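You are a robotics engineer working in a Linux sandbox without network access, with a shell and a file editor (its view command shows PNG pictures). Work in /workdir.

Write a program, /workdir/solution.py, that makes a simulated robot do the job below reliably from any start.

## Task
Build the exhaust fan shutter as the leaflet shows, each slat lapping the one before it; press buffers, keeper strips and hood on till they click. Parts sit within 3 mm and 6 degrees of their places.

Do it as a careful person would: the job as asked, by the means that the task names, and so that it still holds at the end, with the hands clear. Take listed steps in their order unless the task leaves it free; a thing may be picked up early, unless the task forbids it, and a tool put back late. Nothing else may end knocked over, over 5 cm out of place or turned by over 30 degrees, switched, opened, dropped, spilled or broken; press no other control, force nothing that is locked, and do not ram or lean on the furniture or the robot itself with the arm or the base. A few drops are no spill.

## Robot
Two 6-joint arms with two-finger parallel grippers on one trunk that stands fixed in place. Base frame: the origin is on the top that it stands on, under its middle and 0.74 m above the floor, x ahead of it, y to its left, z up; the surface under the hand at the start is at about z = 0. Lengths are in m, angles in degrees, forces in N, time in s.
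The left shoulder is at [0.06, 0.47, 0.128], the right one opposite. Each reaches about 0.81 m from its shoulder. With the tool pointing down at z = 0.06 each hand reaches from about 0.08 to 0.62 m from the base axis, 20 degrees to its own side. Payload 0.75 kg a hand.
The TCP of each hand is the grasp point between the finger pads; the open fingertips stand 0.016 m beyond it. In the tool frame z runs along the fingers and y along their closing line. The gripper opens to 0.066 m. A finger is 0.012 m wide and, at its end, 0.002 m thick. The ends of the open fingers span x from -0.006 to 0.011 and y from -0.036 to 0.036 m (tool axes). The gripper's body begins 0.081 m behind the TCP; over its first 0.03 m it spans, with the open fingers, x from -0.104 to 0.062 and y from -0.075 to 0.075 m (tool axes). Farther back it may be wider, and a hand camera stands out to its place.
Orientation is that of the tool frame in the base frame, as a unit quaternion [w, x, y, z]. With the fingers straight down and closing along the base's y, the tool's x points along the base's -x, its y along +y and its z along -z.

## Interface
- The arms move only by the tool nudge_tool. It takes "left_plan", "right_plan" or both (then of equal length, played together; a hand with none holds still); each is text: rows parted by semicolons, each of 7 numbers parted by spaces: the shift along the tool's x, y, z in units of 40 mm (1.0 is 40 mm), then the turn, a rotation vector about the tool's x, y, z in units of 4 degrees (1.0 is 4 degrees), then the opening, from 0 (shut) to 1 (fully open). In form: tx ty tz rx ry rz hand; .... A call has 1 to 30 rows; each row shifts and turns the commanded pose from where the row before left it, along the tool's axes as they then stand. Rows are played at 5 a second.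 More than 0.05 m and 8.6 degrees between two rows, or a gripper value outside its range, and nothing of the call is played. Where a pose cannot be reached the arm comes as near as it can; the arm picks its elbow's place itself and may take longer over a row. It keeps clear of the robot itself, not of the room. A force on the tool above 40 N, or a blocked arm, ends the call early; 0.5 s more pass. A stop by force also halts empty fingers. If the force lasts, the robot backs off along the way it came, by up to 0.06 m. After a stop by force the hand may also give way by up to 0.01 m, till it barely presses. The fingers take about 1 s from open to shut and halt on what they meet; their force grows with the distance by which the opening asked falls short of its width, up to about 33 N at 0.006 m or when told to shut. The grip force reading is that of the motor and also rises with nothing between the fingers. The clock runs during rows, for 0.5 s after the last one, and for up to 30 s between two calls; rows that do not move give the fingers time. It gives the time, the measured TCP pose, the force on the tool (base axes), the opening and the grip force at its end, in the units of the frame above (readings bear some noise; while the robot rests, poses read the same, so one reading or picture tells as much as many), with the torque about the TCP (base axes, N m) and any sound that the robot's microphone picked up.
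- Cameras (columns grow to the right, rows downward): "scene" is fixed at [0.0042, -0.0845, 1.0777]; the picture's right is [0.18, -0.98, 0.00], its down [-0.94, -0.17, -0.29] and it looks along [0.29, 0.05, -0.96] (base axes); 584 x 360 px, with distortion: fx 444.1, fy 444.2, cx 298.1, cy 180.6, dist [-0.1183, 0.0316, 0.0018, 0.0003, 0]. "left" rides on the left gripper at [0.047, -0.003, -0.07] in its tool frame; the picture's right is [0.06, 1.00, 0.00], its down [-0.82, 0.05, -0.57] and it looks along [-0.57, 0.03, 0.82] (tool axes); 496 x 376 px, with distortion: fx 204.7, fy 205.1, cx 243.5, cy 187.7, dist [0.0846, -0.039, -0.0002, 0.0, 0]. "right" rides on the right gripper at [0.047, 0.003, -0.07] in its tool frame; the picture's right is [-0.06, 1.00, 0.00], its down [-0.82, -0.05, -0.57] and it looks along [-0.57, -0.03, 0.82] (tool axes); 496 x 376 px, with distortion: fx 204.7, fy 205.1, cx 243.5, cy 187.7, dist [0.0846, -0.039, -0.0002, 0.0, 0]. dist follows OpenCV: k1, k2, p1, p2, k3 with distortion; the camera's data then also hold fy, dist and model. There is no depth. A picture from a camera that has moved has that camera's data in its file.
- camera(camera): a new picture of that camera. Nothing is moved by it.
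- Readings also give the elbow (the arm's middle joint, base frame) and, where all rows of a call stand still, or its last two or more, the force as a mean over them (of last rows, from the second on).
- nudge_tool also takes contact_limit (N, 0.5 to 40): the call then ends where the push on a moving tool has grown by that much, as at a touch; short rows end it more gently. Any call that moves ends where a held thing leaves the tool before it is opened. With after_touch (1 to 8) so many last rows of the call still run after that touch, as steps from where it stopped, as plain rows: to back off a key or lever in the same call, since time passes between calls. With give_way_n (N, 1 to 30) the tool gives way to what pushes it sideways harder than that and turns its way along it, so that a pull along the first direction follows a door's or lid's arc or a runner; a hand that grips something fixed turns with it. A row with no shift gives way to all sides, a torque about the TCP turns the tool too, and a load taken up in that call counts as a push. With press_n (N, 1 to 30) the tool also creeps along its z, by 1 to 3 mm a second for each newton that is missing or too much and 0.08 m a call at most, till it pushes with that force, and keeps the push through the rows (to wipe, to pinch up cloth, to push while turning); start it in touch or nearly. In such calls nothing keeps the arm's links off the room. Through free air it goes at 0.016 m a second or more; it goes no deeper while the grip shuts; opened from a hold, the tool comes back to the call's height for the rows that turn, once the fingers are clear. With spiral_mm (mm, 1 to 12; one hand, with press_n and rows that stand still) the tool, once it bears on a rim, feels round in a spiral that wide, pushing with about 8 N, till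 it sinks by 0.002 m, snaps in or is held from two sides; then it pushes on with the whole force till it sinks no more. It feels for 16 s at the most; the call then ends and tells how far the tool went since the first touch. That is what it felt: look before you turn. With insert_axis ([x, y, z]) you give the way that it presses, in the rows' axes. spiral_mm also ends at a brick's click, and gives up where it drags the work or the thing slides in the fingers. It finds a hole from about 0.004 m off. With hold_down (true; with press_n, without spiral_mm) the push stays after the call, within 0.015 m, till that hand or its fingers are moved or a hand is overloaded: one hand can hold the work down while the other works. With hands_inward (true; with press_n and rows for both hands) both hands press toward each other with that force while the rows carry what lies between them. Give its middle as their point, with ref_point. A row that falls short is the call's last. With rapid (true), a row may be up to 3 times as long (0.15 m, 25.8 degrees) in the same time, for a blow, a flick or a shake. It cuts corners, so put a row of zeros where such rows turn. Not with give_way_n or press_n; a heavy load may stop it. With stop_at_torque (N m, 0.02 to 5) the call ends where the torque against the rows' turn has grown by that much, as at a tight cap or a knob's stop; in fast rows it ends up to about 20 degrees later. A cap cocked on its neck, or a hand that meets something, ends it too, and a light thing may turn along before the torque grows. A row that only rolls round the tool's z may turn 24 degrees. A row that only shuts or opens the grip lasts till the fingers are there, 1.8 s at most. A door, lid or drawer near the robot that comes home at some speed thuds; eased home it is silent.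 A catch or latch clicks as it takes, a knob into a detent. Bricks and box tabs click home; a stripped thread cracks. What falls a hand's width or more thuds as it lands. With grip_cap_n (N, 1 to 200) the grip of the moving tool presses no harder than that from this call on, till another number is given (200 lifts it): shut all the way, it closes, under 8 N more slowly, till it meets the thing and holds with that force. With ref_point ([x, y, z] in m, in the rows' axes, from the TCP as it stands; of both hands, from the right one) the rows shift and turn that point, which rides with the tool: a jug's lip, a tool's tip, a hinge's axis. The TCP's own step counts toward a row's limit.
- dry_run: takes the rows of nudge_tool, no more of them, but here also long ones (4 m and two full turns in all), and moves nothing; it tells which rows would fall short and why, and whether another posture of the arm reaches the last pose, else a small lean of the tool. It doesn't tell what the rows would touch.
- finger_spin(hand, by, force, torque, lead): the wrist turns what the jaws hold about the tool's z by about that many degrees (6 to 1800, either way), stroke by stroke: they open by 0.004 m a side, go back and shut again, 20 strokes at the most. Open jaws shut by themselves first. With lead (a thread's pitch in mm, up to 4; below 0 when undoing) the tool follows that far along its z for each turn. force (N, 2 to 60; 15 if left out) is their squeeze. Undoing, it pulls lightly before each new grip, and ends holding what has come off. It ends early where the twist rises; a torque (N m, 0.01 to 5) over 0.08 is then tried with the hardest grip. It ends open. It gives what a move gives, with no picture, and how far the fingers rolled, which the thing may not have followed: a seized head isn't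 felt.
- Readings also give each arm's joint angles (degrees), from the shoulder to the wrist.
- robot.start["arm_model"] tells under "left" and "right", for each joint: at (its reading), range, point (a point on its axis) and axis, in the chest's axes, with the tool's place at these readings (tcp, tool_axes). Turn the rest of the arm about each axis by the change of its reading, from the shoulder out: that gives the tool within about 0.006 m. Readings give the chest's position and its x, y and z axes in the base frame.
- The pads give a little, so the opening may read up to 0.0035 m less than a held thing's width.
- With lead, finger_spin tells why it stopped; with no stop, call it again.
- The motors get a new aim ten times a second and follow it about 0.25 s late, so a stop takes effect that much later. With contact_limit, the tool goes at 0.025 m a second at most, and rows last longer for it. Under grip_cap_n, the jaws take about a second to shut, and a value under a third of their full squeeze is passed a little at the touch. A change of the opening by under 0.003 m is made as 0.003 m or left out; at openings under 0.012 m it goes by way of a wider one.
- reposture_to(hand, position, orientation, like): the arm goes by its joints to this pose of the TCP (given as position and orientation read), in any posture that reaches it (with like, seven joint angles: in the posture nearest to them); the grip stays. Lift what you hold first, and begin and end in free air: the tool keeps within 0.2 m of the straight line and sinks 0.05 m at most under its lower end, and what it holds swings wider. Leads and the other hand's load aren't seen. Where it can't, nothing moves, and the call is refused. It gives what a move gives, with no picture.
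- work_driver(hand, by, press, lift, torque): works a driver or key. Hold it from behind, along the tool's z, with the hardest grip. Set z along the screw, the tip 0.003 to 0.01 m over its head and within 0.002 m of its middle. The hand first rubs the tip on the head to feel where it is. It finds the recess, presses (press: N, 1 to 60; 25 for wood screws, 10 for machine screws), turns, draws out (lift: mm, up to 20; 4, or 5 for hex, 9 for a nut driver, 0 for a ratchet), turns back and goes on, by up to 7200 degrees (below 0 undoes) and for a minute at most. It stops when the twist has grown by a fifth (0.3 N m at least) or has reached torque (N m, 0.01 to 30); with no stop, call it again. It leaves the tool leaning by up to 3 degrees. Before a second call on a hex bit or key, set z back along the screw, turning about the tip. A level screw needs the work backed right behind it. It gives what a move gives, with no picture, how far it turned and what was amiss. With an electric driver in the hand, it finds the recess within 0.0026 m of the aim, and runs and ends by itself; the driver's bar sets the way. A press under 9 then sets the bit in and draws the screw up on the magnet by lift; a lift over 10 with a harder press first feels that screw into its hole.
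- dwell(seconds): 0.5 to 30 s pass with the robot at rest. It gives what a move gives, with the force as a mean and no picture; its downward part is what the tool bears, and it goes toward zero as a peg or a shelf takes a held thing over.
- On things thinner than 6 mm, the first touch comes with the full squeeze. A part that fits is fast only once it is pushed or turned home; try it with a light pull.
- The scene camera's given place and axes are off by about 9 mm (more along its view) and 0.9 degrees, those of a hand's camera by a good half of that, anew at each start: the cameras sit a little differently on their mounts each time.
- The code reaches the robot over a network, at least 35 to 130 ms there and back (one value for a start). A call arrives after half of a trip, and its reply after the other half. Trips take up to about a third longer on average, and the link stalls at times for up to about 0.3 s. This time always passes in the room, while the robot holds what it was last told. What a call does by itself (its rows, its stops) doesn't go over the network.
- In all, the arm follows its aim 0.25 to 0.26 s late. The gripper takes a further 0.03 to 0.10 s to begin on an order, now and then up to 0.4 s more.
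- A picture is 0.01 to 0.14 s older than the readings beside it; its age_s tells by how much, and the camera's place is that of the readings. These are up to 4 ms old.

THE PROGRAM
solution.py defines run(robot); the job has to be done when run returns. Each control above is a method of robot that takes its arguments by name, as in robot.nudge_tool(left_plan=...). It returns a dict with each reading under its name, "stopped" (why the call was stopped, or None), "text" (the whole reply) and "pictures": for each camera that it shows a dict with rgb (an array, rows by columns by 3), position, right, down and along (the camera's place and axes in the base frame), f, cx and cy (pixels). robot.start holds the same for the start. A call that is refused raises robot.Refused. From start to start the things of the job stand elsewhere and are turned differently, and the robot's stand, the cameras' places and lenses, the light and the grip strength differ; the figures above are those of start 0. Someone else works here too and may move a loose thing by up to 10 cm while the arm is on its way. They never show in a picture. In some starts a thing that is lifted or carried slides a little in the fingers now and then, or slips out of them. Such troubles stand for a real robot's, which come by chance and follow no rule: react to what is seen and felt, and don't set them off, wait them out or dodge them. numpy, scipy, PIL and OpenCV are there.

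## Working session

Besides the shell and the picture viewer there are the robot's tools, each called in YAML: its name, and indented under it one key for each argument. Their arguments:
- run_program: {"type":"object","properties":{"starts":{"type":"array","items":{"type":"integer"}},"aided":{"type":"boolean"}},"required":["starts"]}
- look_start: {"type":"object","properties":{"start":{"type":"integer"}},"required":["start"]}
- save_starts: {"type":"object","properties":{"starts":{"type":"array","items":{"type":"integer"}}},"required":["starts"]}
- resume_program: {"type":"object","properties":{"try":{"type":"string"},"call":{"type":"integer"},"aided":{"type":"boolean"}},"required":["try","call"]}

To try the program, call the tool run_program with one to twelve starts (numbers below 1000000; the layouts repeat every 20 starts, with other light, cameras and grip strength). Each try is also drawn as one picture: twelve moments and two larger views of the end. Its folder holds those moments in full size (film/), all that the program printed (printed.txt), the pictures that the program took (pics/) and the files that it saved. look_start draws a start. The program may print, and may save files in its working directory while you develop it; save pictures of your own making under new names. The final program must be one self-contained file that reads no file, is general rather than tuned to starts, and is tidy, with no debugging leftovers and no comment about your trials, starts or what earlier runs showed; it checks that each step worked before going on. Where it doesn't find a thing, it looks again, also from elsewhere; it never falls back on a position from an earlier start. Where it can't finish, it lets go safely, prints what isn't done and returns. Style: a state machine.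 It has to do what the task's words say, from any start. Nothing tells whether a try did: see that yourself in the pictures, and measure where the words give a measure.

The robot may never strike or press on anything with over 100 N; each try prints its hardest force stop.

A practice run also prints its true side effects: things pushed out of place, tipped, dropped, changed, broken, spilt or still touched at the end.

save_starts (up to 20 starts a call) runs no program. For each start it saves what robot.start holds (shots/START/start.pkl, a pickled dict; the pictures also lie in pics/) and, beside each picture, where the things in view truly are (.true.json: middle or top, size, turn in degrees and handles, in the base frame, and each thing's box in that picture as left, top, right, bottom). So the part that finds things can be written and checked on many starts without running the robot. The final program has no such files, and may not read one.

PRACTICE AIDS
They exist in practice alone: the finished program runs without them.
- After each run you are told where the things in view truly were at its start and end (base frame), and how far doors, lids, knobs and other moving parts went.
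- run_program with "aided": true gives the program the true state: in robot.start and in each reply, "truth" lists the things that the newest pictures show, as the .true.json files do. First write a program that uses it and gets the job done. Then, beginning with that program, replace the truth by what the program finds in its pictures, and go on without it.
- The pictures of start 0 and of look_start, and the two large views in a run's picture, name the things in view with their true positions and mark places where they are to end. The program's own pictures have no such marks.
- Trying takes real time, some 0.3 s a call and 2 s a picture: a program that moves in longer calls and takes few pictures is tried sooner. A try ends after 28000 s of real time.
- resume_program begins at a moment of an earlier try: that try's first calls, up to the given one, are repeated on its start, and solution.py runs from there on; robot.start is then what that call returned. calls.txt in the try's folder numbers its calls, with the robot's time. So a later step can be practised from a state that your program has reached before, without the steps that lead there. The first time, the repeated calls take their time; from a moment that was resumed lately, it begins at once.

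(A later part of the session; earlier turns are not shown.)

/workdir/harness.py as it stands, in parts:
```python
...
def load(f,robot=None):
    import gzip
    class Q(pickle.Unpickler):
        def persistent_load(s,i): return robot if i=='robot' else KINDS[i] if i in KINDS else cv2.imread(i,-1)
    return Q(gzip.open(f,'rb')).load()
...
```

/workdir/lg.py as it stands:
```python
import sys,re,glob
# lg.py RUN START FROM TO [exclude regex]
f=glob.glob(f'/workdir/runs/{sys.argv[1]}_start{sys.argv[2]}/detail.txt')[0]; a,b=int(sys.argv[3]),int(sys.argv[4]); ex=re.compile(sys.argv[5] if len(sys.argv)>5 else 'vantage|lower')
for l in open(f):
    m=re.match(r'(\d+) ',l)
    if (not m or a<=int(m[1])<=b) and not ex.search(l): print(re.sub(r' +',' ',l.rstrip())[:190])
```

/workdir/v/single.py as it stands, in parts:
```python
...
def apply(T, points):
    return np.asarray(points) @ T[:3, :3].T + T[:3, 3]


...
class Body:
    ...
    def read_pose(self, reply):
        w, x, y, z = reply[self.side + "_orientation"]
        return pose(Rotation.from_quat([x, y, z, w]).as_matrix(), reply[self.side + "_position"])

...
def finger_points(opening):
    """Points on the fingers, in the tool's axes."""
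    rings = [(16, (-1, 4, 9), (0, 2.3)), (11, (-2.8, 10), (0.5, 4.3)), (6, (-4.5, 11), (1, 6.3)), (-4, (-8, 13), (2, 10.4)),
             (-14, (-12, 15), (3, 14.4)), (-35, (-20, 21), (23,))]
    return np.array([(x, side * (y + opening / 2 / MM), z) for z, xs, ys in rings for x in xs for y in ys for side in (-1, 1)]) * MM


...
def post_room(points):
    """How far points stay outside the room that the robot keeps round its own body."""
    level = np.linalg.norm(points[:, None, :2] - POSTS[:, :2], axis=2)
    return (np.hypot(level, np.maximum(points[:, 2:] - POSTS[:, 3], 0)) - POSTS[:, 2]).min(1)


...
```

```bash
cd /workdir && sed -n 1,270p src/job.py
```

```text
from src.plan import *

REST = np.array([0.24, 0.34, 0.17])
SURVEY = np.array([(0.19, 0.1, 0.25), (0.33, 0.1, 0.25), (0.42, 0.29, 0.25), (0.28, 0.29, 0.25), (0.15, 0.29, 0.25)])
# The ways in which a part may have slid between the pads.
SLIDES = [placed(x, 0, z, turn(Y, pitch)) for x in (0, -5, 5) for z in (0, 4, 8, 12) for pitch in (0, -4, 4, -8, 8)]
PRESS_LIMIT = {BUFFER: 26, KEEPER: 35, HOOD: 34}
MOST_POKES = 3
MOST_SETBACKS = 10
MOST_SET_DOWNS = 6


class Job:
    """The state machine. Each state does one step, checks it, and returns the next state."""

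    def __init__(self, robot):
        self.hands = [Hand(robot, side) for side in ("left", "right")]
        self.world = World(self.hands)
        self.scene = Scene(self.world)
        self.plan = Planner(self.scene, self.hands)
        self.hand = self.hands[1]  # the hand at work; the other one rests
        self.kind = FRAME  # what is being handled
        self.part, self.held, self.target = None, None, None  # its place, its pose in the tool, its seat in the frame
        self.released = False  # whether it has been let go on its seat
        self.views, self.visited, self.hint, self.overview = [], [], None, None
        self.surveys = self.misses = self.setbacks = self.set_downs = self.pokes = 0

    def run(self, state="begin"):
        while state != "done":
            note("STATE", state, self)  #DEV
            try:
                state = getattr(self, state)()
            except (Trouble, ValueError) as trouble:
                print(f"{self.kind.name}, {state}: {trouble}")
                note("TRACE", trouble)  #DEV
                self.setbacks += 1
                state = "done" if state == "give_up" else "recover" if self.setbacks <= MOST_SETBACKS else "give_up"

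    @property
    def seat(self):
        return SEATS[len(self.scene.seated)]

    @property
    def clicked(self):
        return len(self.kind.pegs) > 0 and sum(hand.clicks for hand in self.hands) > 0

    # ---- moving and looking

    def other(self, hand):
        return self.hands[1 - self.hands.index(hand)]

    def travel(self, hand, T):
        load = apply(self.held, self.kind.corners) if hand is self.hand and self.held is not None else np.zeros((0, 3))
        try:
            hand.follow(self.plan.route(hand, T, load))
        except Trouble:
            self.plan.failed.append(T)
            raise

    def rest(self, hand):
        self.travel(hand, pose(DOWN, REST * hand.mirror))

    def use(self, hand):
        if self.hand is not hand:
            self.rest(self.hand)
        self.hand = hand

    def look_at(self, hand, corners, azimuth, dip=22):
        self.use(hand)
        hand.opening = FULL_OPENING
        self.travel(hand, self.plan.vantage(hand, corners, azimuth, dip))
        view = hand.look()
        self.scene.chart(view)
        return view

    def goals(self):
        """The poses, each with a cost, to which the thing in hand is to go."""
        if self.kind is FRAME:
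            return self.plan.frame_sites()
        return [(0, self.scene.frame.T @ self.seat.release @ twin) for twin in self.kind.twins]

    def remember(self, P):
        """Notes that the part is likely to be found at about P."""
        point = apply(P, self.kind.middle)
        self.hint = Lead(self.kind, np.r_[point[:2], 0.012], heading(P))

    # ---- finding

    def begin(self):
        self.rest(self.other(self.hand))
        return "survey"

    def survey(self):
        self.views, self.visited = [], []
        swing = turn(Z, (0, 50, -50)[self.surveys % 3])
        self.surveys += 1
        for hand in (self.hand, self.other(self.hand)):
            self.use(hand)
            hand.opening = FULL_OPENING
            for point in SURVEY:
                T = pose(swing @ DOWN, point * hand.mirror)
                if self.plan.effort(hand, T, FULL_OPENING) < 3:
                    self.travel(hand, T)
                    self.views.append(hand.look())
        self.scene.chart_anew(self.views)
        return "find"

    def leads(self):
        found = [lead for view in self.views for lead in leads(view, self.kind) if self.scene.is_loose(lead)]
        spent = [lead.point for lead in self.visited if lead.kind is self.kind]
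        kept = []
        for lead in sorted(found, key=lambda lead: -lead.score):
            if all(np.linalg.norm(lead.point[:2] - point[:2]) > 0.022 for point in spent + [other.point for other in kept]):
                kept.append(lead)
        note("  leads", [(round(float(lead.score), 2), lead.point[:2].round(3).tolist()) for lead in kept[:7]])  #DEV
        return kept[:3 + 2 * self.misses]

    def changes(self):
        """Leads on and round the frame, from what has changed there since the overview."""
        earlier, frame = self.overview
        hand = earlier.stance.body
        self.use(hand)
        hand.opening = FULL_OPENING
        self.travel(hand, hand.tool(earlier.stance.q))
        view = hand.look()
        self.scene.sight_frame(view)
        view.keep_changes(earlier, frame.T @ inv(self.scene.frame.T), 0.025)
        found = [lead for lead in leads(view, self.kind, foot=0.025) if self.scene.near_frame(self.kind, lead.point)]
        note("  changes", [(round(float(lead.score), 2), lead.point[:2].round(3).tolist(), lead.yaw) for lead in found], view)  #DEV
        return found[:2 + self.misses]

    def find(self):
        if self.scene.frame_lost:
            self.kind, self.hint, self.overview, self.scene.frame, self.scene.frame_misses = FRAME, None, None, None, 0
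            return "survey"
        strayed = self.overview and (self.misses or self.setbacks and self.hint and self.scene.near_frame(self.kind, self.hint.point))
        for lead in (self.changes() if strayed and self.kind is not FRAME else []) + [self.hint] * bool(self.hint) + self.leads():
            self.visited.append(lead)
            self.hint = None
            self.part = self.examine(lead)
            if self.part:
                for view in self.views:
                    view.hide_round(apply(inv(view.camera) @ self.part.T, self.kind.outline(3 * MM)))
                self.misses = 0
                return "calibrate" if self.kind is FRAME else self.judge(inv(self.scene.frame.T) @ self.part.T) or "pick"
        self.views, self.misses = [], self.misses + 1
        raise Trouble("not found")

    def examine(self, lead):
        """Looks at a lead from two to four sides. Returns the place of the part, if it is one."""
        kind, lax = lead.kind, 1 + min(self.misses, 2)
        views, (score, T) = ([lead.view], self.scene.first_guess(lead.view, lead, lax)) if lead.fresh else ([], (0, None))
        hand = min(self.hands, key=lambda hand: np.linalg.norm(lead.point - hand.shoulder))
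        along = wrap(2 * lead.yaw) / 2
        for azimuth, dip in ((along - 90 * np.sign(along + 0.1), 22), (along, 22), (along + 20, 45), (along + 160, 45)):
            outline = apply(pose(turn(Z, lead.yaw), lead.point), (kind.outline(0.012) - kind.middle) * (1, 1, 0.7))
            view = self.look_at(hand, outline, azimuth, dip)
            near = [other for other in leads(view, kind, lead.point) if self.scene.is_loose(other)]
            if not near and not self.scene.near_frame(kind, lead.point):
                return None
            seen = min(near, key=lambda other: np.linalg.norm(other.point - lead.point) - 0.1 * other.score, default=lead)
            alone, anew = self.scene.first_guess(view, seen, lax)
            views = [view] + views
            guesses = self.scene.weigh(views, kind, [anew] if T is None else [anew, T] if alone > score else [T, anew])
            if guesses[0][0] < alone - 0.15 and not (lead.fresh and score > 0.7):
                views, guesses = [view], self.scene.weigh([view], kind, [anew])
            score, T = guesses[0]
            note("  examine", kind.name, seen.score, seen.yaw, alone, [round(100 * g[0]) for g in guesses], "TRUE", kind, T, view)  #DEV
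            if score > 0.6:
                lead = Lead(kind, apply(T, kind.middle), heading(T), view=lead.view)
            clear = all(score > rival + 0.04 for rival, other in guesses if unlike(kind, T, other))
            if score < 0.45 or len(views) > 1 and (score < 0.55 or clear and (score > 0.8 or len(views) > 2)):
                break
        if score < 0.62:
            return None
        place = self.scene.adopt(views, kind, T)
        return self.find_hole(hand, place) if kind is BUFFER else place

    def find_hole(self, hand, place):
        """Tells a buffer's hollow end from its closed one. Returns its place with z toward the closed end."""
        hollow = {}
        for end in (1, -1):
            outward = end * place.T[:3, 2]
            if outward[2] > -0.7:
                azimuth = np.degrees(np.arctan2(-outward[1], -outward[0])) if outward[2] < 0.7 else heading(hand.T) + 180
                view = self.look_at(hand, apply(place.T, 2 * BUFFER.corners - BUFFER.middle), azimuth, 50 if outward[2] < 0.7 else 15)
                if not self.scene.sight(view, BUFFER, place, 0.5):
                    return None
                hollow[end] = hollowness(view, self.world.expect(view, place)[0], end)
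        note("  hollow", hollow, view)  #DEV
        if hollow[1] > hollow.get(-1, 0.25):
            return resting(BUFFER, place.T[:3, :3] @ turn(X, 180), apply(place.T, BUFFER.middle), 1)
        return place

    def calibrate(self):
        """Both hands look at the frame from several sides, which tells each arm's errors."""
        self.scene.frame, views = self.part, []
        for hand in (self.hand, self.other(self.hand)):
            for azimuth in (-50, 50) if self.set_downs or self.scene.seated else (0, -80, 80, -150):
                views.append(self.look_at(hand, apply(self.scene.frame.T, FRAME.corners * (0.8, 0.8, 1)), azimuth * hand.mirror[1]))
                if not self.scene.sight_frame(views[-1]):
                    self.views, self.scene.frame = [], None
                    raise Trouble("the frame is not where it was")
        self.scene.chart_anew(self.views + views)
        self.part = self.scene.frame
        if self.plan.remoteness(self.part.T) > (3 if self.scene.seated else 1) and self.set_downs < 3:
            if self.plan.remoteness(self.part.T) > self.plan.remoteness(self.plan.frame_sites()[0][1]) + 0.7:
                return "pick"
        self.kind, self.set_downs = self.seat.kind, 0
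        return "check" if self.released else "find"

    def next_part(self):
        for hand in self.hands:
            hand.clicks = 0
        self.setbacks = self.set_downs = self.pokes = 0
        self.released, self.hint, self.plan.failed = False, None, []
        if len(self.scene.seated) == len(SEATS):
            self.rest(self.hand)
            return "done"
        self.kind = self.seat.kind
        view = self.look_at(self.hand, apply(self.scene.frame.T, FRAME.corners), heading(self.hand.T) + 180, 10)
        self.overview = (view, self.scene.frame) if self.scene.sight_frame(view) else None
        return "find"

    # ---- handling

    def close_on(self, hand, width):
        hand.grip(0)
        note("  grip", hand.width * 1e3, width * 1e3)  #DEV
        if not width - 7 * MM < hand.width < width + 3 * MM:
            raise Trouble("the fingers did not close on it as they should")

    def see_held(self, view, guesses, doubt):
        """Finds from a view how the part sits in the fingers."""
        hand, kind = self.hand, self.kind
        if hand.width < 4 * MM:
            raise Trouble("it has left the fingers")
        into, riders = inv(hand.mount), self.scene.riders if kind is FRAME else []
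        if kind is BUFFER:
            # One picture tells too little about so small a thing: it is taken to sit as before, unless it has plainly slid.
            doubt = np.diag(np.r_[0.5 * MM, 0.3 * MM, 0.7 * MM, np.radians([0.4, 1.5, 0.4])] ** 2)
        cov = both(into[:3, :3]) @ doubt @ both(into[:3, :3].T)
        fit = max((view.fit(kind.shape, into @ guess, cov, riders, 0.72) for guess in guesses), key=worth)
        note("  held", view, kind, fit, into @ guesses[0])  #DEV
        if worth(fit) < 0.85:
            slides = [slide for slide in SLIDES if kind is not BUFFER or slide[2, 3] < 5 * MM]
            slid = max((view.refine(kind.shape, into @ slide @ guesses[0], cov, riders, np.zeros(6)) for slide in slides), key=worth)
            slid = slid and view.fit(kind.shape, slid.T, cov, riders)
            if worth(slid) < 0.7:
                slid = max(slid, view.fit(kind.shape, into @ guesses[0], 9 * cov, riders, 0.72), key=worth)
            if worth(slid) > worth(fit) + (0.1 if kind is BUFFER else 0.06):
                fit = slid
                note("  slid", view, kind, fit, into @ guesses[0])  #DEV
        if fit and worth(fit) < 0.76 and kind in (SLAT, HOOD):
            flips = [pose(p=kind.middle) @ pose(turn(axis, 180)) @ pose(p=-kind.middle) for axis in (X, Y, Z)]
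            flipped = max((view.fit(kind.shape, fit.T @ flip, 9 * cov, riders, 0.72) for flip in flips), key=worth)
            if worth(flipped) > worth(fit) + 0.12:
                fit = flipped
                note("  flipped", view, kind, fit, into @ guesses[0])  #DEV
        if worth(fit) < 0.6:
            raise Trouble("it does not sit in the fingers as it should")
        self.held = hand.mount @ fit.T

    def pick(self):
        kind, part = self.kind, self.part
        self.remember(part.T)
        hand, grasp, spare = self.plan.pick(kind, part.T, self.goals())
        self.use(hand)
        hand.opening = FULL_OPENING
        T, width, up = grasp.at(part.T)
```

```bash
cd /workdir && sed -n 271,520p src/job.py; cat harness.py
```

```text
        above = pose(p=up * (np.ptp(kind.corners @ part.T[:3, :3].T @ up) + 2 * MM))
        self.plan.failed.append(T)
        self.travel(hand, raised(above @ T, 0.02))
        if not self.scene.sight(hand.look(), kind, part, 0.6):
            self.views, self.hint = [], None
            raise Trouble("it is not where it was")
        T, width, up = grasp.at(part.T)
        hand.opening = min(width + spare, FULL_OPENING)
        hand.move(above @ T, step=0.012)
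        hand.settle(above @ T, FINGERTIPS, (1, 2), 3)
        short = hand.lower(T, FINGERTIPS, 1, 4 * MM, up)
        if short > min(grasp.handle.clear + grasp.handle.bite, 8 * MM):
            raise Trouble("something is in the fingers' way")
        if short > 0.7 * MM:
            hand.relax()
        lying = inv(hand.T) @ part.T
        lying[1, 3] = (inv(T) @ part.T)[1, 3]
        self.close_on(hand, width)
        self.held, self.pokes = squared(kind, lying), 0
        hand.move(raised(hand.T, 0.055), step=0.012)
        self.see_held(hand.look(), [self.held, lying], spread(1.5, 2, 3, 2) if kind is not FRAME else spread(3, 6, 3, 2))
        self.plan.failed.pop()
        return "route"

    def route(self):
        cost, goal = self.plan.delivery(self.hand, self.kind, self.held, self.hand.width, self.goals())
        detour = self.plan.detour(self.kind, self.held)
        note("  route", cost, detour)  #DEV
        if self.kind is FRAME:
            self.target = goal if cost < detour else None
            return "set_down"
        if cost > detour:
            return "hand_over" if self.kind is not BUFFER and slant(self.held) > 60 else "set_down"
        self.target = inv(self.scene.frame.T) @ goal
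        return "insert"

    def let_go(self, spare, bearing=0):
        hand = self.hand
        self.remember(hand.T @ self.held)
        hand.relax(bearing)
        self.held = None
        hand.grip(hand.width + PAD_GIVE + spare)
        hand.back_off(0.03)

    def park(self):
        """Sets the thing in hand down: the frame at its site, a part on bare ground."""
        hand, kind = self.hand, self.kind
        if kind is FRAME:
            T = (self.part.T if self.target is None else self.target) @ inv(squared(kind, self.held))
            self.scene.frame = None
        else:
            helper = self.other(hand) if slant(self.held) < 40 and (self.setbacks + self.set_downs) % 2 else hand
            T = self.plan.parking(hand, kind, self.held, hand.width, helper)
        self.travel(hand, raised(T, 0.03))
        hand.move(raised(T, 0.012), step=0.008)
        hand.lower(raised(T, -5 * MM), FINGERTIPS, 2, 2.5 * MM)
        hand.move(raised(hand.T, 0.6 * MM), step=0.008, free=False)
        self.let_go(0.008)

    def set_down(self):
        self.set_downs += 1
        self.park()
        return "find" if self.set_downs <= MOST_SET_DOWNS else "give_up"

    def hand_over(self):
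        giver, taker, kind = self.hand, self.other(self.hand), self.kind
        P, G = self.plan.meeting(giver, self.held, taker, kind, self.goals())
        self.travel(giver, P @ inv(self.held))
        self.plan.failed.append(giver.T)
        self.see_held(giver.look(), [self.held], spread(1, 1, 1.5, 1.5))
        part = Place(giver.T @ self.held, spread(3, 3, 1.5, 1.5))
        width = np.ptp(kind.handles[0].section[:, 1])
        taker.opening = FULL_OPENING
        self.travel(taker, part.T @ G @ pose(p=-0.09 * Z))
        taker.move(part.T @ G @ pose(p=-0.05 * Z), step=0.015)
        view = taker.look()
        reach = giver.width / 2 / MM + 16
        fingers = Shape([box(-16, 18, -reach, reach, -60, 17, "")])
        if not self.scene.sight(view, kind, part, 0.55, [(fingers, inv(view.camera) @ giver.T)]):
            raise Trouble("the other hand does not see it")
        taker.opening = width + 0.016
        taker.move(part.T @ G, step=0.008)
        taker.settle(part.T @ G, FINGERTIPS, (1, 1), 4)
        held = inv(taker.T) @ part.T
        self.close_on(taker, width)
        self.hand, self.held = taker, held
        self.withdraw(giver)
        self.see_held(taker.look(), [self.held], spread(2, 2, 3, 3))
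        return "route"

    def withdraw(self, hand):
        hand.grip(hand.width + 0.014)
        hand.back_off(0.07)
        self.rest(hand)

    # ---- building

    def see_both(self, doubt):
        """One picture tells how the part sits in the fingers and where the frame is. Returns how far its ends are off the seat."""
        view = self.hand.look()
        self.see_held(view, [self.held], doubt)
        if not self.scene.sight_frame(view, [(self.kind.shape, inv(self.hand.mount) @ self.held)]):
            raise Trouble("the frame is not where it was")
        off = apply(inv(self.scene.frame.T) @ self.hand.T @ self.held, self.kind.ends) - apply(self.target, self.kind.ends)
        note("  off", (off * 1e3).round(1).tolist())  #DEV
        return off

    def over_seat(self, height, shift=(0, 0)):
        return self.scene.frame.T @ pose(p=np.r_[shift, height]) @ self.target @ inv(self.held)

    def insert(self):
        hand, kind, hover = self.hand, self.kind, self.kind.entry + 2.5 * MM
        steady, loose = spread(1, 1, 1, 1), spread(1.5, 1.5, 3, 1.5)
        aside = {SCREEN: 0.05, KEEPER: 0.03, HOOD: 0.03}.get(kind, 0) * self.target[:2, 1]
        aside *= -np.sign(aside @ self.target[:2, 3])
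        self.travel(hand, min((self.over_seat(kind.entry + 0.03, side * aside) for side in (1, -1, 0)), key=hand.strain))
        self.see_both(loose)
        hand.move(self.over_seat(kind.entry + 0.02), step=0.015)
        for shift in np.array([(0, 0), (0, 0), (0.7, 0.7), (-0.7, -0.7), (0.7, -0.7), (-0.7, 0.7)]) * MM:
            hand.move(self.over_seat(hover + 0.5 * MM, shift), step=0.008)
            for _ in range(3):
                hand.settle(self.over_seat(hover, shift), apply(self.held, kind.ends), (kind.play / 2, 1), 6)
                off = self.see_both(steady)[:, :2] - shift
                if hand.force[2] > TOUCH - 2:
                    hover += 3 * MM
                elif np.abs(off).max() < 0.7 * kind.play * MM:
                    break
            for height in (kind.entry - 7 * MM, 0) if kind is SCREEN else (0,):
                stride = (3 if kind is SCREEN and not height else 2) * MM
                hand.lower(self.over_seat(height, shift), apply(self.held, kind.ends), kind.play / 2, stride)
                self.scene.touch_frame()
                off = self.see_both(loose)
                highest, widest = (kind.entry - 2.5 * MM, 2.5 * MM) if len(kind.pegs) else (height + 3.5 * MM, 4 * MM)
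                if off[:, 2].max() > highest or np.abs(off[:, :2]).max() > widest:
                    break
            else:
                return "release"
            hand.move(raised(hand.T, kind.entry + 2 * MM - height), step=0.004)
        raise Trouble("it does not go in")

    def press(self, limit):
        """Bears down harder and harder, until a click is heard."""
        hand, force, start = self.hand, 12, self.hand.T[:3, 3]
        for _ in range(7):
            hand.push(-force * Z, 6)
            note("      press", force, hand.force, hand.T[:3, 3] * 1e3)  #DEV
            if self.clicked or np.linalg.norm(hand.force) > limit - 2.5 or np.linalg.norm(hand.T[:3, 3] - start) > 0.011:
                break
            force += min(8, limit - np.linalg.norm(hand.force))

    def release(self):
        self.released = True
        if len(self.kind.pegs):
            self.press(PRESS_LIMIT[self.kind])
        self.let_go(3.5 * MM, 5 * bool(len(self.kind.pegs)))
        return "check"

    def check(self):
        """Looks at the part on its seat."""
        kind, T = self.kind, self.seat.T @ inv(self.seat.release) @ self.target
        self.scene.touch_frame()
        for azimuth in (0, 90):
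            outline = apply(self.scene.frame.T @ T, kind.outline(0.015))
            view = self.look_at(self.hand, outline, heading(self.hand.T) + 180 + azimuth)
            if self.scene.sight_frame(view, [(kind.shape, inv(view.camera) @ self.scene.frame.T @ T)]):
                frame = self.world.expect(view, self.scene.frame)[0]
                axes = both(view.camera[:3, :3].T)
                fit = view.fit(kind.shape, frame @ T, axes @ spread(1.5, 1.5, 1, 1) @ axes.T, [(self.scene.assembly, frame)])
                note("  seated", view, kind, fit, frame @ T)  #DEV
                state = self.judge(T if self.clicked else inv(frame) @ fit.T if worth(fit) > 0.6 else None)
                if state:
                    return state
        self.released = self.scene.frame_lost
        raise Trouble("it is not on its seat")

    def judge(self, found):
        """The next state for a part that is found at a pose in the frame's axes. None if it is not on its seat."""
        if found is None:
            return None
        kind = self.kind
        T = min((self.seat.T @ twin for twin in kind.twins), key=lambda T: np.linalg.norm(gap(found, T)[3:]))
        off = apply(found, kind.ends) - apply(T, kind.ends)
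        note("  check", (off * 1e3).round(1).tolist(), tilt(inv(T) @ found), self.clicked)  #DEV
        if np.abs(off[:, :2]).max() > 3 * MM or tilt(inv(T) @ found) > 15:
            return None
        if off[:, 2].max() > (kind.entry - 1.5 * MM if len(kind.pegs) else 4.5 * MM):
            return None
        if len(kind.pegs) and not self.clicked:
            self.part, self.target = Place(self.scene.frame.T @ found, spread(1, 1, 1, 1)), T
            return "press_home" if self.pokes < MOST_POKES else "turn_over" if kind is KEEPER else None
        self.scene.add_seated(kind, T)
        return "next_part"

    def press_home(self):
        """Presses the part with the shut fingertips: in its middle or over one of its pegs, in turn."""
        kind = self.kind
        spots = apply(self.part.T, np.vstack([kind.pegs.mean(0), kind.pegs]))
        self.released, self.pokes = True, self.pokes + 1
        hand, T = self.plan.poke(spots[(self.pokes - 1) % len(spots)], heading(self.part.T))
        self.use(hand)
        hand.opening = 0
        self.travel(hand, raised(T, 0.012))
        hand.settle(raised(T, 5 * MM), FINGERTIPS, (0.7, 2), 4)
        hand.lower(raised(T, -2 * MM), FINGERTIPS, 0.7)
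        self.press(min(PRESS_LIMIT[kind] + 3 * self.pokes, 37))
        hand.relax()
        hand.back_off(0.015)
        return "check"

    def turn_over(self):
        """A keeper strip looks the same from both faces but clicks only face up: one that will not click is taken as face down."""
        self.part = Place(self.scene.frame.T @ self.target @ placed(0, 0, 12, turn(X, 180)), spread(1, 1, 1, 1))
        self.released, self.setbacks = False, self.setbacks + 1
        return "pick" if self.setbacks <= MOST_SETBACKS else "give_up"

    # ---- setbacks

    def recover(self):
        """Backs the hands out of whatever went wrong, and chooses where to go on."""
        hand, other = self.hand, self.other(self.hand)
        hand.relax()
        if np.linalg.norm(other.T[:3, 3] - REST * other.mirror) > 0.03:
            self.withdraw(other)
        if self.held is not None and (hand.width < 4 * MM or self.released or self.clicked):
            self.remember(hand.T @ self.held)
            self.held = None
        if self.held is None and 4 * MM < hand.width > hand.opening + 2 * MM:
            hand.grip(hand.width + 0.005)
        hand.back_off(max(0.01, 0.09 - hand.T[2, 3]))
        if self.held is not None:
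            self.target = None if self.kind is FRAME else self.target
            return "route" if self.setbacks % 2 and not self.scene.frame_lost else "set_down"
        if self.kind is not FRAME and (self.released or self.clicked) and not self.scene.frame_lost:
            return "check"
        return "find" if self.views or self.hint else "survey"

    def give_up(self):
        print("Not done: " + ", ".join(seat.kind.name for seat in SEATS[len(self.scene.seated):]))
        self.recover()
        if self.held is not None:
            self.park()
        self.rest(self.hand)
        return "done"


def run(robot):
    Job(robot).run()
"""Dev harness: logs, overlays and checkpoints for the Job."""
import sys,os,pickle,time,hashlib,io,traceback
sys.path.insert(0,'/workdir')
from src.job import *
import src.job as J
from dev import draw,U
np.set_printoptions(linewidth=200,suppress=True,precision=2)
KINDS=dict(FRAME=FRAME,SCREEN=SCREEN,BUFFER=BUFFER,SLAT=SLAT,KEEPER=KEEPER,HOOD=HOOD)
os.makedirs('/workdir/store',exist_ok=True)
class Tap:
    def __init__(s,robot,n=0): s.r=robot; s.start=robot.start; s.Refused=robot.Refused; s.n=n; s.truth=robot.start.get('truth'); s.t=robot.start.get('t')
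    def __getattr__(s,name):
        def f(**k):
            s.n+=1; out=getattr(s.r,name)(**k); s.truth=out.get('truth') or s.truth; s.t=out.get('t',s.t)
            if name=='nudge_tool': S.moves.append((s.n,k,{a:b for a,b in out.items() if a not in('pictures','truth')}))
            odd=[l for l in out['text'].split('\n') if l and not l.startswith(('left','right','t:','chest','camera','stops so far'))]
            if (odd or out.get('stopped')) and name!='camera': say('    !',out.get('stopped'),' | '.join(odd)[:400])
            return out
        return f
def revive(cls,d,gain):
    v=cls.__new__(cls); v.changes=None; v.__dict__.update(d); v.maps={}; v.image=cv2.GaussianBlur((v.rgb*gain).astype(np.float32),(0,0),0.6); return v
class P(pickle.Pickler):
    def persistent_id(s,o):
        if isinstance(o,Tap): return 'robot'
        if isinstance(o,Kind): return [k for k in KINDS if KINDS[k] is o][0]
        if isinstance(o,np.ndarray) and o.dtype==np.uint8 and o.size>50000:
            f='/workdir/store/'+hashlib.md5(o.tobytes()).hexdigest()+'.png'
            if not os.path.exists(f): cv2.imwrite(f,o)
            return f
    def reducer_override(s,o):
        if isinstance(o,View): return revive,(View,{k:v for k,v in o.__dict__.items() if k not in('image','maps')},o.stance.body.gain)
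        return NotImplemented
def dump(o,f):
    import gzip
    with gzip.open(f,'wb',1) as g: P(g).dump(o)
def load(f,robot=None):
    import gzip
    class Q(pickle.Unpickler):
        def persistent_load(s,i): return robot if i=='robot' else KINDS[i] if i in KINDS else cv2.imread(i,-1)
    return Q(gzip.open(f,'rb')).load()
S=SimpleNamespace(moves=[],tap=None,log=None,k=0,stop=None,t0=time.time())
class Stop(BaseException): pass
def say(*w):
    line=' '.join('%.3g'%x if isinstance(x,(float,np.floating)) else str(x).replace('\n','') for x in w)
    print(S.tap.n if S.tap else '',line,file=S.log or sys.stdout,flush=True)
def out(*w):
    w=list(w)
    if w[0]=='STATE':
        job=w[2]; say('STATE',w[1],job.kind.name,len(job.scene.seated),'t=%s real=%d'%(S.tap.t,time.time()-S.t0))
        dump((job,w[1]),'ck/%04d_%s.pkl'%(S.tap.n,w[1]))
        if S.stop and S.stop(job,w[1]): raise Stop
        return
    if w[0]=='TRACE':
        if not isinstance(w[1],Trouble): print(traceback.format_exc(limit=-3)); say(traceback.format_exc())
        return
    if 'TRUE' in [x for x in w if isinstance(x,str)]:
        i=[k for k,x in enumerate(w) if isinstance(x,str) and x=='TRUE'][0]; kind,T,v=w[i+1:i+4]; m=apply(T,kind.middle)
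        w=w[:i]+['at',np.round(m*1e3).astype(int).tolist(),round(heading(T)),round(tilt(T))]
        ts=[t for t in (S.tap and S.tap.truth or []) if t['name'].split()[-1]==kind.name.split()[-1] and 'centre' in t]
        if ts:
            t=min(ts,key=lambda t:np.linalg.norm(np.array(t['centre'])-m)); w+=['true',np.round(np.array(t['centre'])*1e3).astype(int).tolist(),round(t.get('yaw',0)),round(t.get('tilt',0))]
        if S.tap:
            S.k+=1; cv2.imwrite('dbg/%04d_%d_%s.jpg'%(S.tap.n,S.k,w[0].strip()),draw(v,[(kind.shape,inv(v.camera)@T)],2)[:,:,::-1])
            dump((v,[kind,T,ts]),'dbg/%04d_%d_%s.pkl'%(S.tap.n,S.k,w[0].strip()))
        return say(*w)
    vs=[i for i,x in enumerate(w) if isinstance(x,View)]
    if vs:
        i=vs[0]; v=w[i]; rest=w[i+1:]; w=w[:i]; items=[]
        if rest:
            kind,fit=rest[:2]
            if fit is None: w.append('no fit')
            else:
                w.append('W%.2f m%.2f w%.2f c%.2f s%.1f n%d'%(worth(fit),fit.match,fit.weakest,fit.colour,fit.strain,fit.count)); items=[(kind.shape,fit.T)]
                if len(rest)>2: w.append(np.round(both(v.camera[:3,:3])@gap(fit.T,rest[2])*U,1))
        if S.tap:
            S.k+=1; cv2.imwrite('dbg/%04d_%d_%s.jpg'%(S.tap.n,S.k,w[0].strip()),draw(v,items,2)[:,:,::-1])
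            dump((v,rest),'dbg/%04d_%d_%s.pkl'%(S.tap.n,S.k,w[0].strip()))
    say(*w)
note.out=out
def dropper(job,robot,chance=1.0,most=1,late=0.6,kinds=None,seed=0):
    rng=np.random.default_rng(int(abs(robot.start['left_position'][0])*1e6)+seed); count={}
    def travel(self,hand,T):
        key=(self.kind.name,len(self.scene.seated))
        carrying=hand is self.hand and self.held is not None and np.linalg.norm(T[:3,3]-hand.T[:3,3])>0.05
        if not carrying or count.get(key,0)>=most or rng.random()>chance or kinds and self.kind.name.split()[-1] not in kinds: return old(self,hand,T)
        count[key]=count.get(key,0)+1
        way=self.plan.route(hand,T,apply(self.held,self.kind.corners))
        d=np.r_[0,np.cumsum(np.linalg.norm(np.diff([hand.tool(q)[:3,3] for q in way],axis=0),axis=1))]
        share=rng.uniform(0.5,1) if rng.random()<late else rng.uniform(0,1)
        cut=int(np.clip(np.searchsorted(d,share*d[-1])-2,1,len(way)-2))
        hand.follow(way[:cut]); hand.opening=min(hand.width+0.02,FULL_OPENING); hand.follow((way[cut:]+[way[-1]]*3)[:3]); hand.grip(0)
        say('DROP',key,round(share,2),hand.T[:3,3].round(3)); raise Trouble('dropped on purpose')
    old=Job.travel; Job.travel=travel
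def go(robot,resume=None,stop=None,tweak=None,only=None,drops=None):
    if only:
        SEATS[:]=[SEATS[i] for i in only]; old=Scene.is_loose
        Scene.is_loose=lambda s,l: old(s,l) and not(l.kind is HOOD and l.point[1]>0.2)
    for d in('ck','dbg'): os.makedirs(d,exist_ok=True)
    S.log=open('detail.txt','w'); S.stop=stop; S.t0=time.time()
    if isinstance(resume,(list,tuple)):
        def far(f):
            job,_=load('/workdir/runs/'+f); st=robot.start; d=0
            for h in job.hands:
                if h.side+'_position' in st: d+=np.abs(np.array(st[h.side+'_position'])-h.reply[h.side+'_position']).sum()*(h is job.hand)
                elif h.side in st.get('pictures',{}): d+=np.abs(np.array(st['pictures'][h.side]['position'])-(h.read_pose(h.reply)@h.told_mount)[:3,3]).sum()
            return d
        resume=min(resume,key=far); print('resumed',resume)
    S.tap=Tap(robot,int(os.path.basename(resume)[:4]) if resume else 0)
    J.print=lambda *w:(print(S.tap.n,*w),say('PRINT',*w))
    job,state=load('/workdir/runs/'+resume,S.tap) if resume else (Job(S.tap),'begin')
    if not hasattr(job,'overview'): job.overview=None
    if drops: dropper(job,robot,**drops)
    if tweak: state=tweak(job,state) or state
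    try: job.run(state)
    except Stop: pass
    except Exception: traceback.print_exc(limit=-3,file=sys.stdout); say(traceback.format_exc())
    pickle.dump(S.moves,open('moves.pkl','wb'))
    print('end: seated',len(job.scene.seated),'calls',S.tap.n,'t',S.tap.t,'real',int(time.time()-S.t0),'cpu',int(time.process_time()),'MB',__import__('resource').getrusage(0).ru_maxrss//1024)
```

```bash
cd /workdir && python lg.py 030 11 170 360 'lower' | head -120; python - <<'E'
import pickle,numpy as np
m=pickle.load(open('/workdir/runs/030_start11/moves.pkl','rb'))
for n,k,o in m:
    if 'out of reach' in o['text']:
        print(n,o['text'][:900]); print()
E
```

```text
170 held W0.94 m0.96 w0.93 c0.93 s0.6 n36 [ 0.1 0.2 -0.2 -0.1 -0.3 -0. ]
170 STATE route buffer 1 t=348.3 real=592
170 route 0 12.1
170 STATE insert buffer 1 t=348.3 real=592
172 held W0.94 m0.96 w0.93 c0.91 s0.4 n36 [ 0.1 0. 0.2 -0.3 0. 0. ]
172 sight frame W0.95 m0.96 w0.88 c1.00 s0.6 n179 [ 0.1 0. -0.1 0.1 -0.1 0.1]
172 off [[0.4, 0.2, 39.0]]
181 held W0.91 m0.91 w0.88 c0.97 s1.6 n37 [ 0.4 -0.1 0.3 -1.4 -0.6 -0. ]
181 sight frame W0.92 m0.93 w0.82 c1.00 s0.6 n184 [ 0. 0.1 0.2 -0.1 -0. 0.1]
181 off [[-0.4, 1.0, 11.2]]
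183 held W0.86 m0.89 w0.74 c0.96 s1.7 n33 [ 0.1 -0.4 0.4 -2. -0.8 -0. ]
183 sight frame W0.92 m0.92 w0.84 c1.00 s0.6 n174 [ 0.1 0. 0.3 -0.1 -0. 0.1]
183 off [[0.0, 0.6, 10.7]]
187 held W0.87 m0.91 w0.76 c0.92 s0.8 n29 [-0. -0.2 -0. -0.7 -0.4 0. ]
187 sight frame W0.92 m0.92 w0.82 c1.00 s0.7 n174 [ 0.3 0.2 -0.3 -0.1 -0. 0.1]
187 off [[0.9, -0.3, 5.7]]
190 held W0.89 m0.92 w0.79 c0.94 s0.5 n28 [ 0.1 -0.1 -0.1 -0.5 -0.2 0. ]
190 sight frame W0.88 m0.88 w0.77 c1.00 s0.6 n179 [-0.4 0. 0.1 -0.1 -0.1 -0. ]
190 off [[-0.4, 0.3, 10.6]]
198 held W0.96 m0.98 w0.96 c0.93 s0.2 n23 [ 0. 0. 0.1 -0. -0. 0. ]
198 sight frame W0.87 m0.87 w0.74 c1.00 s1.1 n190 [-0.4 0.3 0.3 -0.2 -0.2 -0.1]
198 off [[-0.2, 0.8, 0.5]]
198 STATE release buffer 1 t=380.5 real=668
199 press 12 [ 0.1 -0.5 6.3] [243.17 120.94 34.62]
200 press 20 [-1.5 1. 11.8] [243.44 120.87 34. ]
201 press 28 [-1.8 3.5 20.8] [243.36 120.74 33.82]
202 press 32.8 [-3.3 3.8 25. ] [243.47 120.75 33.82]
205 STATE check buffer 1 t=392.9 real=695
205 vantage left 2.71 (0, 0, 18, 0, np.float64(0.19))
207 sight frame W0.94 m0.94 w0.90 c0.98 s0.6 n449 [ 0.5 -0.5 0.3 0. -0.1 0.1]
207 seated W0.96 m0.98 w0.97 c0.93 s0.4 n34 [-0.1 -0.2 0.5 0.1 -0.1 0. ]
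207 check [[0.1, 0.2, 0.5]] 0.133 False
207 STATE press_home buffer 1 t=395.7 real=701
213 press 12 [-1. 1.9 8.9] [242.24 127.18 48.03]
214 press 20 [-0.1 1.5 12.9] [242.23 127.25 47.84]
215 ! None heard: snap
215 press 28 [ 0.6 1.4 19.1] [241.82 127.57 46.86]
217 STATE check buffer 1 t=411.0 real=728
217 vantage left 2.71 (0, 0, 18, 0, np.float64(0.19))
219 sight frame W0.96 m0.95 w0.93 c1.00 s0.8 n344 [ 0.1 -0.4 0.7 -0. -0.1 -0. ]
219 seated W0.96 m0.97 w0.96 c0.94 s0.3 n35 [-0.1 -0. 0.5 0.1 0.1 -0. ]
219 check [[0.0, 0.0, 0.0]] 0 True
219 STATE next_part buffer 2 t=413.5 real=733
219 vantage left 5.12 (45, 0, 27, 0, np.float64(0.28))
221 sight frame W0.94 m0.93 w0.90 c1.00 s0.4 n520 [-0.2 0.3 -0.2 0. -0. -0.1]
221 STATE find buffer 2 t=417.9 real=741
221 leads [(0.73, [0.208, -0.404])]
222 vantage right 3.57 (0, 0, 18, 0, np.float64(0.25))
224 examine buffer 0.741 0 0.917 [92, 92, 77, 74, 73, 40] at [210, -405, 4] -3 1 true [203, -406, 6] 83 0
224 vantage right 3.36 (20, -15, 18, 0, np.float64(0.13))
226 examine buffer 0.839 0 0.872 [88, 88, 86, 85, 69, 69] at [196, -442, 8] 17 90 true [189, -444, 6] 131 90
226 vantage right 5.87 (-90, 0, 18, -20, np.float64(0.16))
227 PRINT buffer, find: the right arm was stopped: out of reach
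227 STATE recover buffer 2 t=442.4 real=780
229 STATE find buffer 2 t=445.3 real=784
229 leads []
229 PRINT buffer, find: not found
229 STATE recover buffer 2 t=445.3 real=785
231 STATE survey buffer 2 t=449.5 real=790
252 STATE find buffer 2 t=482.6 real=845
254 sight frame W0.94 m0.93 w0.90 c1.00 s0.4 n495 [-0.3 0.4 -0.1 0.1 0. -0. ]
254 changes [(0.49, [0.24, 0.13], 0.0)]
254 leads [(0.39, [0.474, 0.472]), (0.32, [0.462, 0.532])]
254 vantage left 2.71 (0, 0, 18, 0, np.float64(0.19))
256 examine buffer 0.486 0 0 [0, 0, 0, 0, 0, 0, 0] at [240, 135, 13] 0 0 true [242, 129, 25] 127 0
256 vantage left 1.86 (0, 0, 18, 0, np.float64(0.13))
258 vantage left 1.86 (0, 0, 18, 0, np.float64(0.13))
260 PRINT buffer, find: not found
260 STATE recover buffer 2 t=501.9 real=941
262 STATE survey buffer 2 t=505.0 real=1035
283 STATE find buffer 2 t=537.5 real=1118
286 sight frame W0.94 m0.94 w0.91 c1.00 s0.3 n501 [-0.1 -0.1 -0.1 0. -0. 0. ]
286 changes [(0.62, [0.24, 0.13], 0.0)]
286 leads [(0.81, [0.198, -0.436])]
286 vantage left 2.71 (0, 0, 18, 0, np.float64(0.19))
288 examine buffer 0.619 0 0 [0, 0, 0, 0, 0, 0, 0] at [240, 135, 13] 0 0 true [242, 129, 25] 127 0
289 vantage right 4.57 (0, 15, 18, 0, np.float64(0.25))
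291 examine buffer 0.842 0 0.894 [89, 89, 86, 77, 74, 35] at [195, -447, -1] -139 92 true [188, -443, 6] 128 88
291 vantage right 5.48 (0, -15, 18, -20, np.float64(0.22))
293 examine buffer 0.812 0 0.896 [89, 89, 89, 89, 88, 76, 43] at [196, -445, 0] -143 92 true [188, -443, 6] 128 88
293 sight buffer W0.91 m0.94 w0.92 c0.87 s0.5 n40 [-0.1 1.5 0.1 -0.1 0. -1.2]
293 sight buffer W0.92 m0.96 w0.95 c0.78 s0.4 n34 [-0.1 -1.2 0.4 -0.2 0.2 2.1]
293 vantage right 3.95 (20, 0, 18, 0, np.float64(0.19))
295 sight buffer W0.88 m0.95 w0.95 c0.68 s1.4 n45 [-1.4 -0.7 0.4 0. 0. 1.4]
295 vantage right 6.75 (-90, 0, 18, -20, np.float64(0.22))
297 sight buffer W0.84 m0.91 w0.90 c0.66 s1.5 n37 [ 1.3 1.9 1.4 0.2 -0.6 0.3]
297 hollow {1: np.float32(0.026510129), -1: np.float32(-0.029196786)}
297 check [[99.4, 570.7, -14.9]] 87.5 False
297 STATE pick buffer 2 t=581.3 real=1172
297 pick right 20.7 -1 0 35 0 0.013
298 PRINT buffer, pick: the right arm was stopped: out of reach
298 STATE recover buffer 2 t=587.6 real=1179
300 STATE find buffer 2 t=590.5 real=1182
300 leads []
300 vantage right 5.33 (0, 0, 18, -20, np.float64(0.28))
302 examine buffer 0.795 0 0.838 [83, 83, 77, 76, 70, 66] at [195, -441, 6] -135 90 true [188, -443, 6] 128 88
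302 vantage right 6.33 (0, -15, 18, -20, np.float64(0.28))
304 examine buffer 0.729 0 0.846 [85, 85, 84, 84, 82, 81, 70] at [196, -443, 3] 45 89 true [188, -443, 6] 128 88
304 vantage right 8.33 (180, 0, 18, 0, np.float64(0.22))
307 examine buffer 0.829 0 0.849 [85, 85, 85, 84, 84, 83, 64] at [195, -444, 2] -118 90 true [188, -443, 6] 128 88
307 vantage right 3.71 (0, 0, 18, 20, np.float64(0.16))
310 examine buffer 0.844 0 0.85 [84, 84, 84, 84, 84, 78, 58] at [195, -443, 4] -141 91 true [188, -443, 6] 128 88
310 sight buffer W0.88 m0.94 w0.90 c0.74 s0.7 n55 [-0.4 0.5 1.5 -0.5 0.7 -0.9]
310 sight buffer W0.88 m0.95 w0.95 c0.65 s1.0 n42 [-1.7 -1.4 -1.4 -0.7 0.7 0.6]
310 sight buffer W0.87 m0.93 w0.92 c0.71 s1.1 n28 [ 2.1 -0.4 -1.1 1.1 -1.1 4.5]
310 sight buffer W0.86 m0.93 w0.91 c0.66 s0.3 n30 [ 0.2 0.4 0.4 0.3 -0.3 0.7]
310 vantage right 3.92 (20, 0, 18, 0, np.float64(0.19))
313 sight buffer W0.89 m0.96 w0.95 c0.68 s0.5 n45 [ 0. -0.4 0.2 0.1 -0.2 0.3]
313 vantage right 6.91 (-90, 0, 18, -20, np.float64(0.22))
315 sight buffer W0.82 m0.89 w0.83 c0.66 s1.0 n37 [ 0.6 0.9 0.1 0. 0.2 -0.5]
315 hollow {1: np.float32(-0.0056948387), -1: np.float32(-0.038987316)}
315 check [[99.8, 569.9, -14.3]] 88.5 False
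315 STATE pick buffer 2 t=646.6 real=1269
315 pick right 23.4 -1 0 35 0 0.013
316 PRINT buffer, pick: the right arm was stopped: out of reach
316 STATE recover buffer 2 t=653.2 real=1279
318 STATE find buffer 2 t=656.2 real=1282
318 leads [(0.27, [0.56, 0.482])]
318 vantage right 5.33 (0, 0, 18, -20, np.float64(0.28))
320 examine buffer 0.804 0 0.863 [87, 87, 82, 78, 71, 39] at [195, -444, 0] -131 90 true [188, -443, 6] 128 88
227 t: 442.4
left_position: [0.2387, 0.3314, 0.1688]
left_orientation: [0.01, -0.009, 1.0, -0.028]
left_wrist_force: [0.8, -0.7, 1.0]
left_torque: [0.0, 0.03, 0.0]
left_gripper_width: 0.0659
left_grasp_force: 0.1
left_joint angles: [36.1, -26.0, 0.0, 126.7, 2.0, 76.6, 36.7]
left_elbow: [-0.003, 0.516, 0.4242]
right_position: [0.1913, -0.4069, 0.0914]
right_orientation: [0.067, 0.569, 0.767, -0.289]
right_wrist_force: [-0.3, 0.9, 1.1]
right_torque: [0.01, 0.05, 0.0]
right_gripper_width: 0.0657
right_grasp_force: 0.1
right_joint angles: [43.4, -11.0, 0.0, 137.4, -12.8, 86.0, 121.1]
right_elbow: [0.061, -0.4691, 0.4341]
right hand out of reach, approached as far as the arm can: row 21 (row 21: the arm would meet the robot's body; short by 0.011 m and 0.0 degrees)
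right joints allow a turn about the tool's z of: [0.0, -120.0]
chest position: [-0.0001, -0.0, 0.128]
chest axes: [[1.0, 0.0, 0.0], [

298 t: 587.6
left_position: [0.2391, 0.3336, 0.1685]
left_orientation: [0.009, -0.009, 1.0, -0.021]
left_wrist_force: [0.9, -0.3, 0.0]
left_torque: [0.01, 0.0, 0.02]
left_gripper_width: 0.0659
left_grasp_force: 0.0
left_joint angles: [36.1, -25.9, 0.0, 126.6, 1.4, 77.1, 36.8]
left_elbow: [-0.0031, 0.516, 0.4241]
right_position: [0.1944, -0.4329, 0.0908]
right_orientation: [-0.308, -0.265, 0.91, -0.081]
right_wrist_force: [-1.3, 0.2, 1.4]
right_torque: [-0.01, 0.01, -0.05]
right_gripper_width: 0.0657
right_grasp_force: 0.0
right_joint angles: [22.7, -7.5, 0.0, 135.1, -5.0, 89.2, -8.1]
right_elbow: [0.078, -0.4621, 0.4329]
right hand out of reach, approached as far as the arm can: row 21 (row 21: the arm would meet the robot's body; short by 0.008 m and 1.0 degrees)
right joints allow a turn about the tool's z of: [180.0, -160.0]
chest position: [-0.0001, -0.0, 0.128]
chest axes: [[1.0, 0.0, 0

316 t: 653.2
left_position: [0.2386, 0.3344, 0.169]
left_orientation: [0.007, -0.01, 1.0, -0.023]
left_wrist_force: [-0.3, -0.4, 0.1]
left_torque: [0.01, 0.0, 0.0]
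left_gripper_width: 0.0659
left_grasp_force: 0.1
left_joint angles: [35.8, -26.1, 0.0, 126.7, 1.6, 77.2, 36.6]
left_elbow: [-0.0031, 0.516, 0.4241]
right_position: [0.1942, -0.4323, 0.0907]
right_orientation: [-0.306, -0.273, 0.908, -0.084]
right_wrist_force: [0.1, -0.1, 0.8]
right_torque: [-0.02, 0.04, 0.0]
right_gripper_width: 0.0657
right_grasp_force: 0.0
right_joint angles: [23.3, -7.6, 0.0, 135.2, -5.3, 89.1, -8.4]
right_elbow: [0.0779, -0.4621, 0.433]
right hand out of reach, approached as far as the arm can: row 22 (row 22: the arm would meet the robot's body; short by 0.01 m and 1.0 degrees)
right joints allow a turn about the tool's z of: [180.0, -160.0]
chest position: [-0.0001, -0.0, 0.128]
chest axes: [[1.0, 0.0, 0.0],

327 t: 685.9
left_position: [0.2386, 0.3345, 0.169]
left_orientation: [0.007, -0.01, 1.0, -0.023]
left_wrist_force: [0.2, 0.5, 0.3]
left_torque: [-0.01, 0.01, -0.01]
left_gripper_width: 0.0659
left_grasp_force: 0.1
left_joint angles: [35.8, -26.1, 0.0, 126.7, 1.7, 77.2, 36.6]
left_elbow: [-0.0038, 0.5161, 0.4241]
right_position: [0.195, -0.4304, 0.0902]
right_orientation: [-0.305, -0.279, 0.907, -0.086]
right_wrist_force: [-0.1, 0.3, 0.2]
right_torque: [0.0, 0.05, -0.02]
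right_gripper_width: 0.0657
right_grasp_force: 0.1
right_joint angles: [23.9, -7.3, 0.0, 135.0, -5.3, 89.0, -8.5]
right_elbow: [0.0789, -0.462, 0.4329]
right hand out of reach, approached as far as the arm can: row 19 (row 19: the arm would meet the robot's body; short by 0.008 m and 1.0 degrees)
right joints allow a turn about the tool's z of: [180.0, -160.0]
chest position: [-0.0001, -0.0, 0.128]
chest axes: [[1.0, 0.0, 0.

339 t: 726.1
left_position: [0.2386, 0.3346, 0.1691]
left_orientation: [0.007, -0.01, 1.0, -0.023]
left_wrist_force: [-0.4, 0.1, -0.7]
left_torque: [0.02, 0.01, -0.02]
left_gripper_width: 0.0659
left_grasp_force: 0.1
left_joint angles: [35.7, -26.1, 0.0, 126.7, 1.7, 77.2, 36.6]
left_elbow: [-0.0038, 0.5161, 0.4241]
right_position: [0.1934, -0.4335, 0.0913]
right_orientation: [-0.304, -0.272, 0.909, -0.084]
right_wrist_force: [0.7, -1.4, 2.1]
right_torque: [0.0, 0.06, 0.01]
right_gripper_width: 0.0654
right_grasp_force: 0.1
right_joint angles: [23.1, -8.0, 0.0, 135.4, -5.4, 89.1, -8.4]
right_elbow: [0.0759, -0.4631, 0.4329]
right hand out of reach, approached as far as the arm can: row 22 (row 22: the arm would meet the robot's body; short by 0.01 m and 1.0 degrees)
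right joints allow a turn about the tool's z of: [180.0, -160.0]
chest position: [-0.0001, -0.0, 0.128]
chest axes: [[1.0, 0.0, 
```

```bash
cd /workdir && ls runs/030_start11/ runs/030_start11/film | head -40; python - <<'E'
import pickle,numpy as np
from harness import *
m=pickle.load(open('/workdir/runs/030_start11/moves.pkl','rb'))
job,_=load('runs/030_start11/ck/0297_pick.pkl')
h=job.hands[1]
for n,k,o in m:
    if 'out of reach' in o['text']:
        T=h.read_pose(o)
        P=apply(T,BODY_POINTS); F=apply(T,finger_points(0.066))
        i=post_room(P).argmin(); j=post_room(F).argmin()
        print(n,T[:3,:3].T.round(2).tolist(),'body',post_room(P).min().round(4),BODY_POINTS[i],P[i],'fing',post_room(F).min().round(4),F[j])
E
```

```text
runs/030_start11/:
calls.txt
ck
dbg
detail.txt
film
film.png
moves.pkl
pics
printed.txt
solution.py

runs/030_start11/film:
00_0s.png
01_21s.png
02_58s.png
03_91s.png
04_125s.png
05_166s.png
06_236s.png
07_291s.png
08_362s.png
09_450s.png
10_597s.png
11_726s.png
227 [[-0.34, 0.83, -0.43], [0.91, 0.19, -0.37], [-0.23, -0.52, -0.82]] body 0.0121 [-0.03 -0.06 -0.05] [ 0.16 -0.41  0.17] fing -0.0011 [ 0.16 -0.42  0.09]
298 [[-0.67, -0.43, 0.6], [-0.53, 0.85, 0.02], [-0.52, -0.31, -0.8]] body 0.0186 [ 0.07  0.02 -0.06] [ 0.17 -0.42  0.18] fing 0.0088 [ 0.16 -0.41  0.08]
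316 [[-0.66, -0.44, 0.6], [-0.55, 0.84, 0.01], [-0.51, -0.32, -0.8]] body 0.018 [ 0.07  0.02 -0.06] [ 0.17 -0.42  0.18] fing 0.0083 [ 0.16 -0.41  0.08]
327 [[-0.66, -0.45, 0.6], [-0.56, 0.83, 0.01], [-0.5, -0.33, -0.8]] body 0.019 [ 0.07  0.02 -0.06] [ 0.17 -0.42  0.18] fing 0.0095 [ 0.16 -0.41  0.08]
339 [[-0.67, -0.44, 0.6], [-0.55, 0.84, 0.01], [-0.51, -0.32, -0.8]] body 0.0167 [ 0.07  0.02 -0.06] [ 0.17 -0.42  0.18] fing 0.0071 [ 0.16 -0.41  0.08]
```

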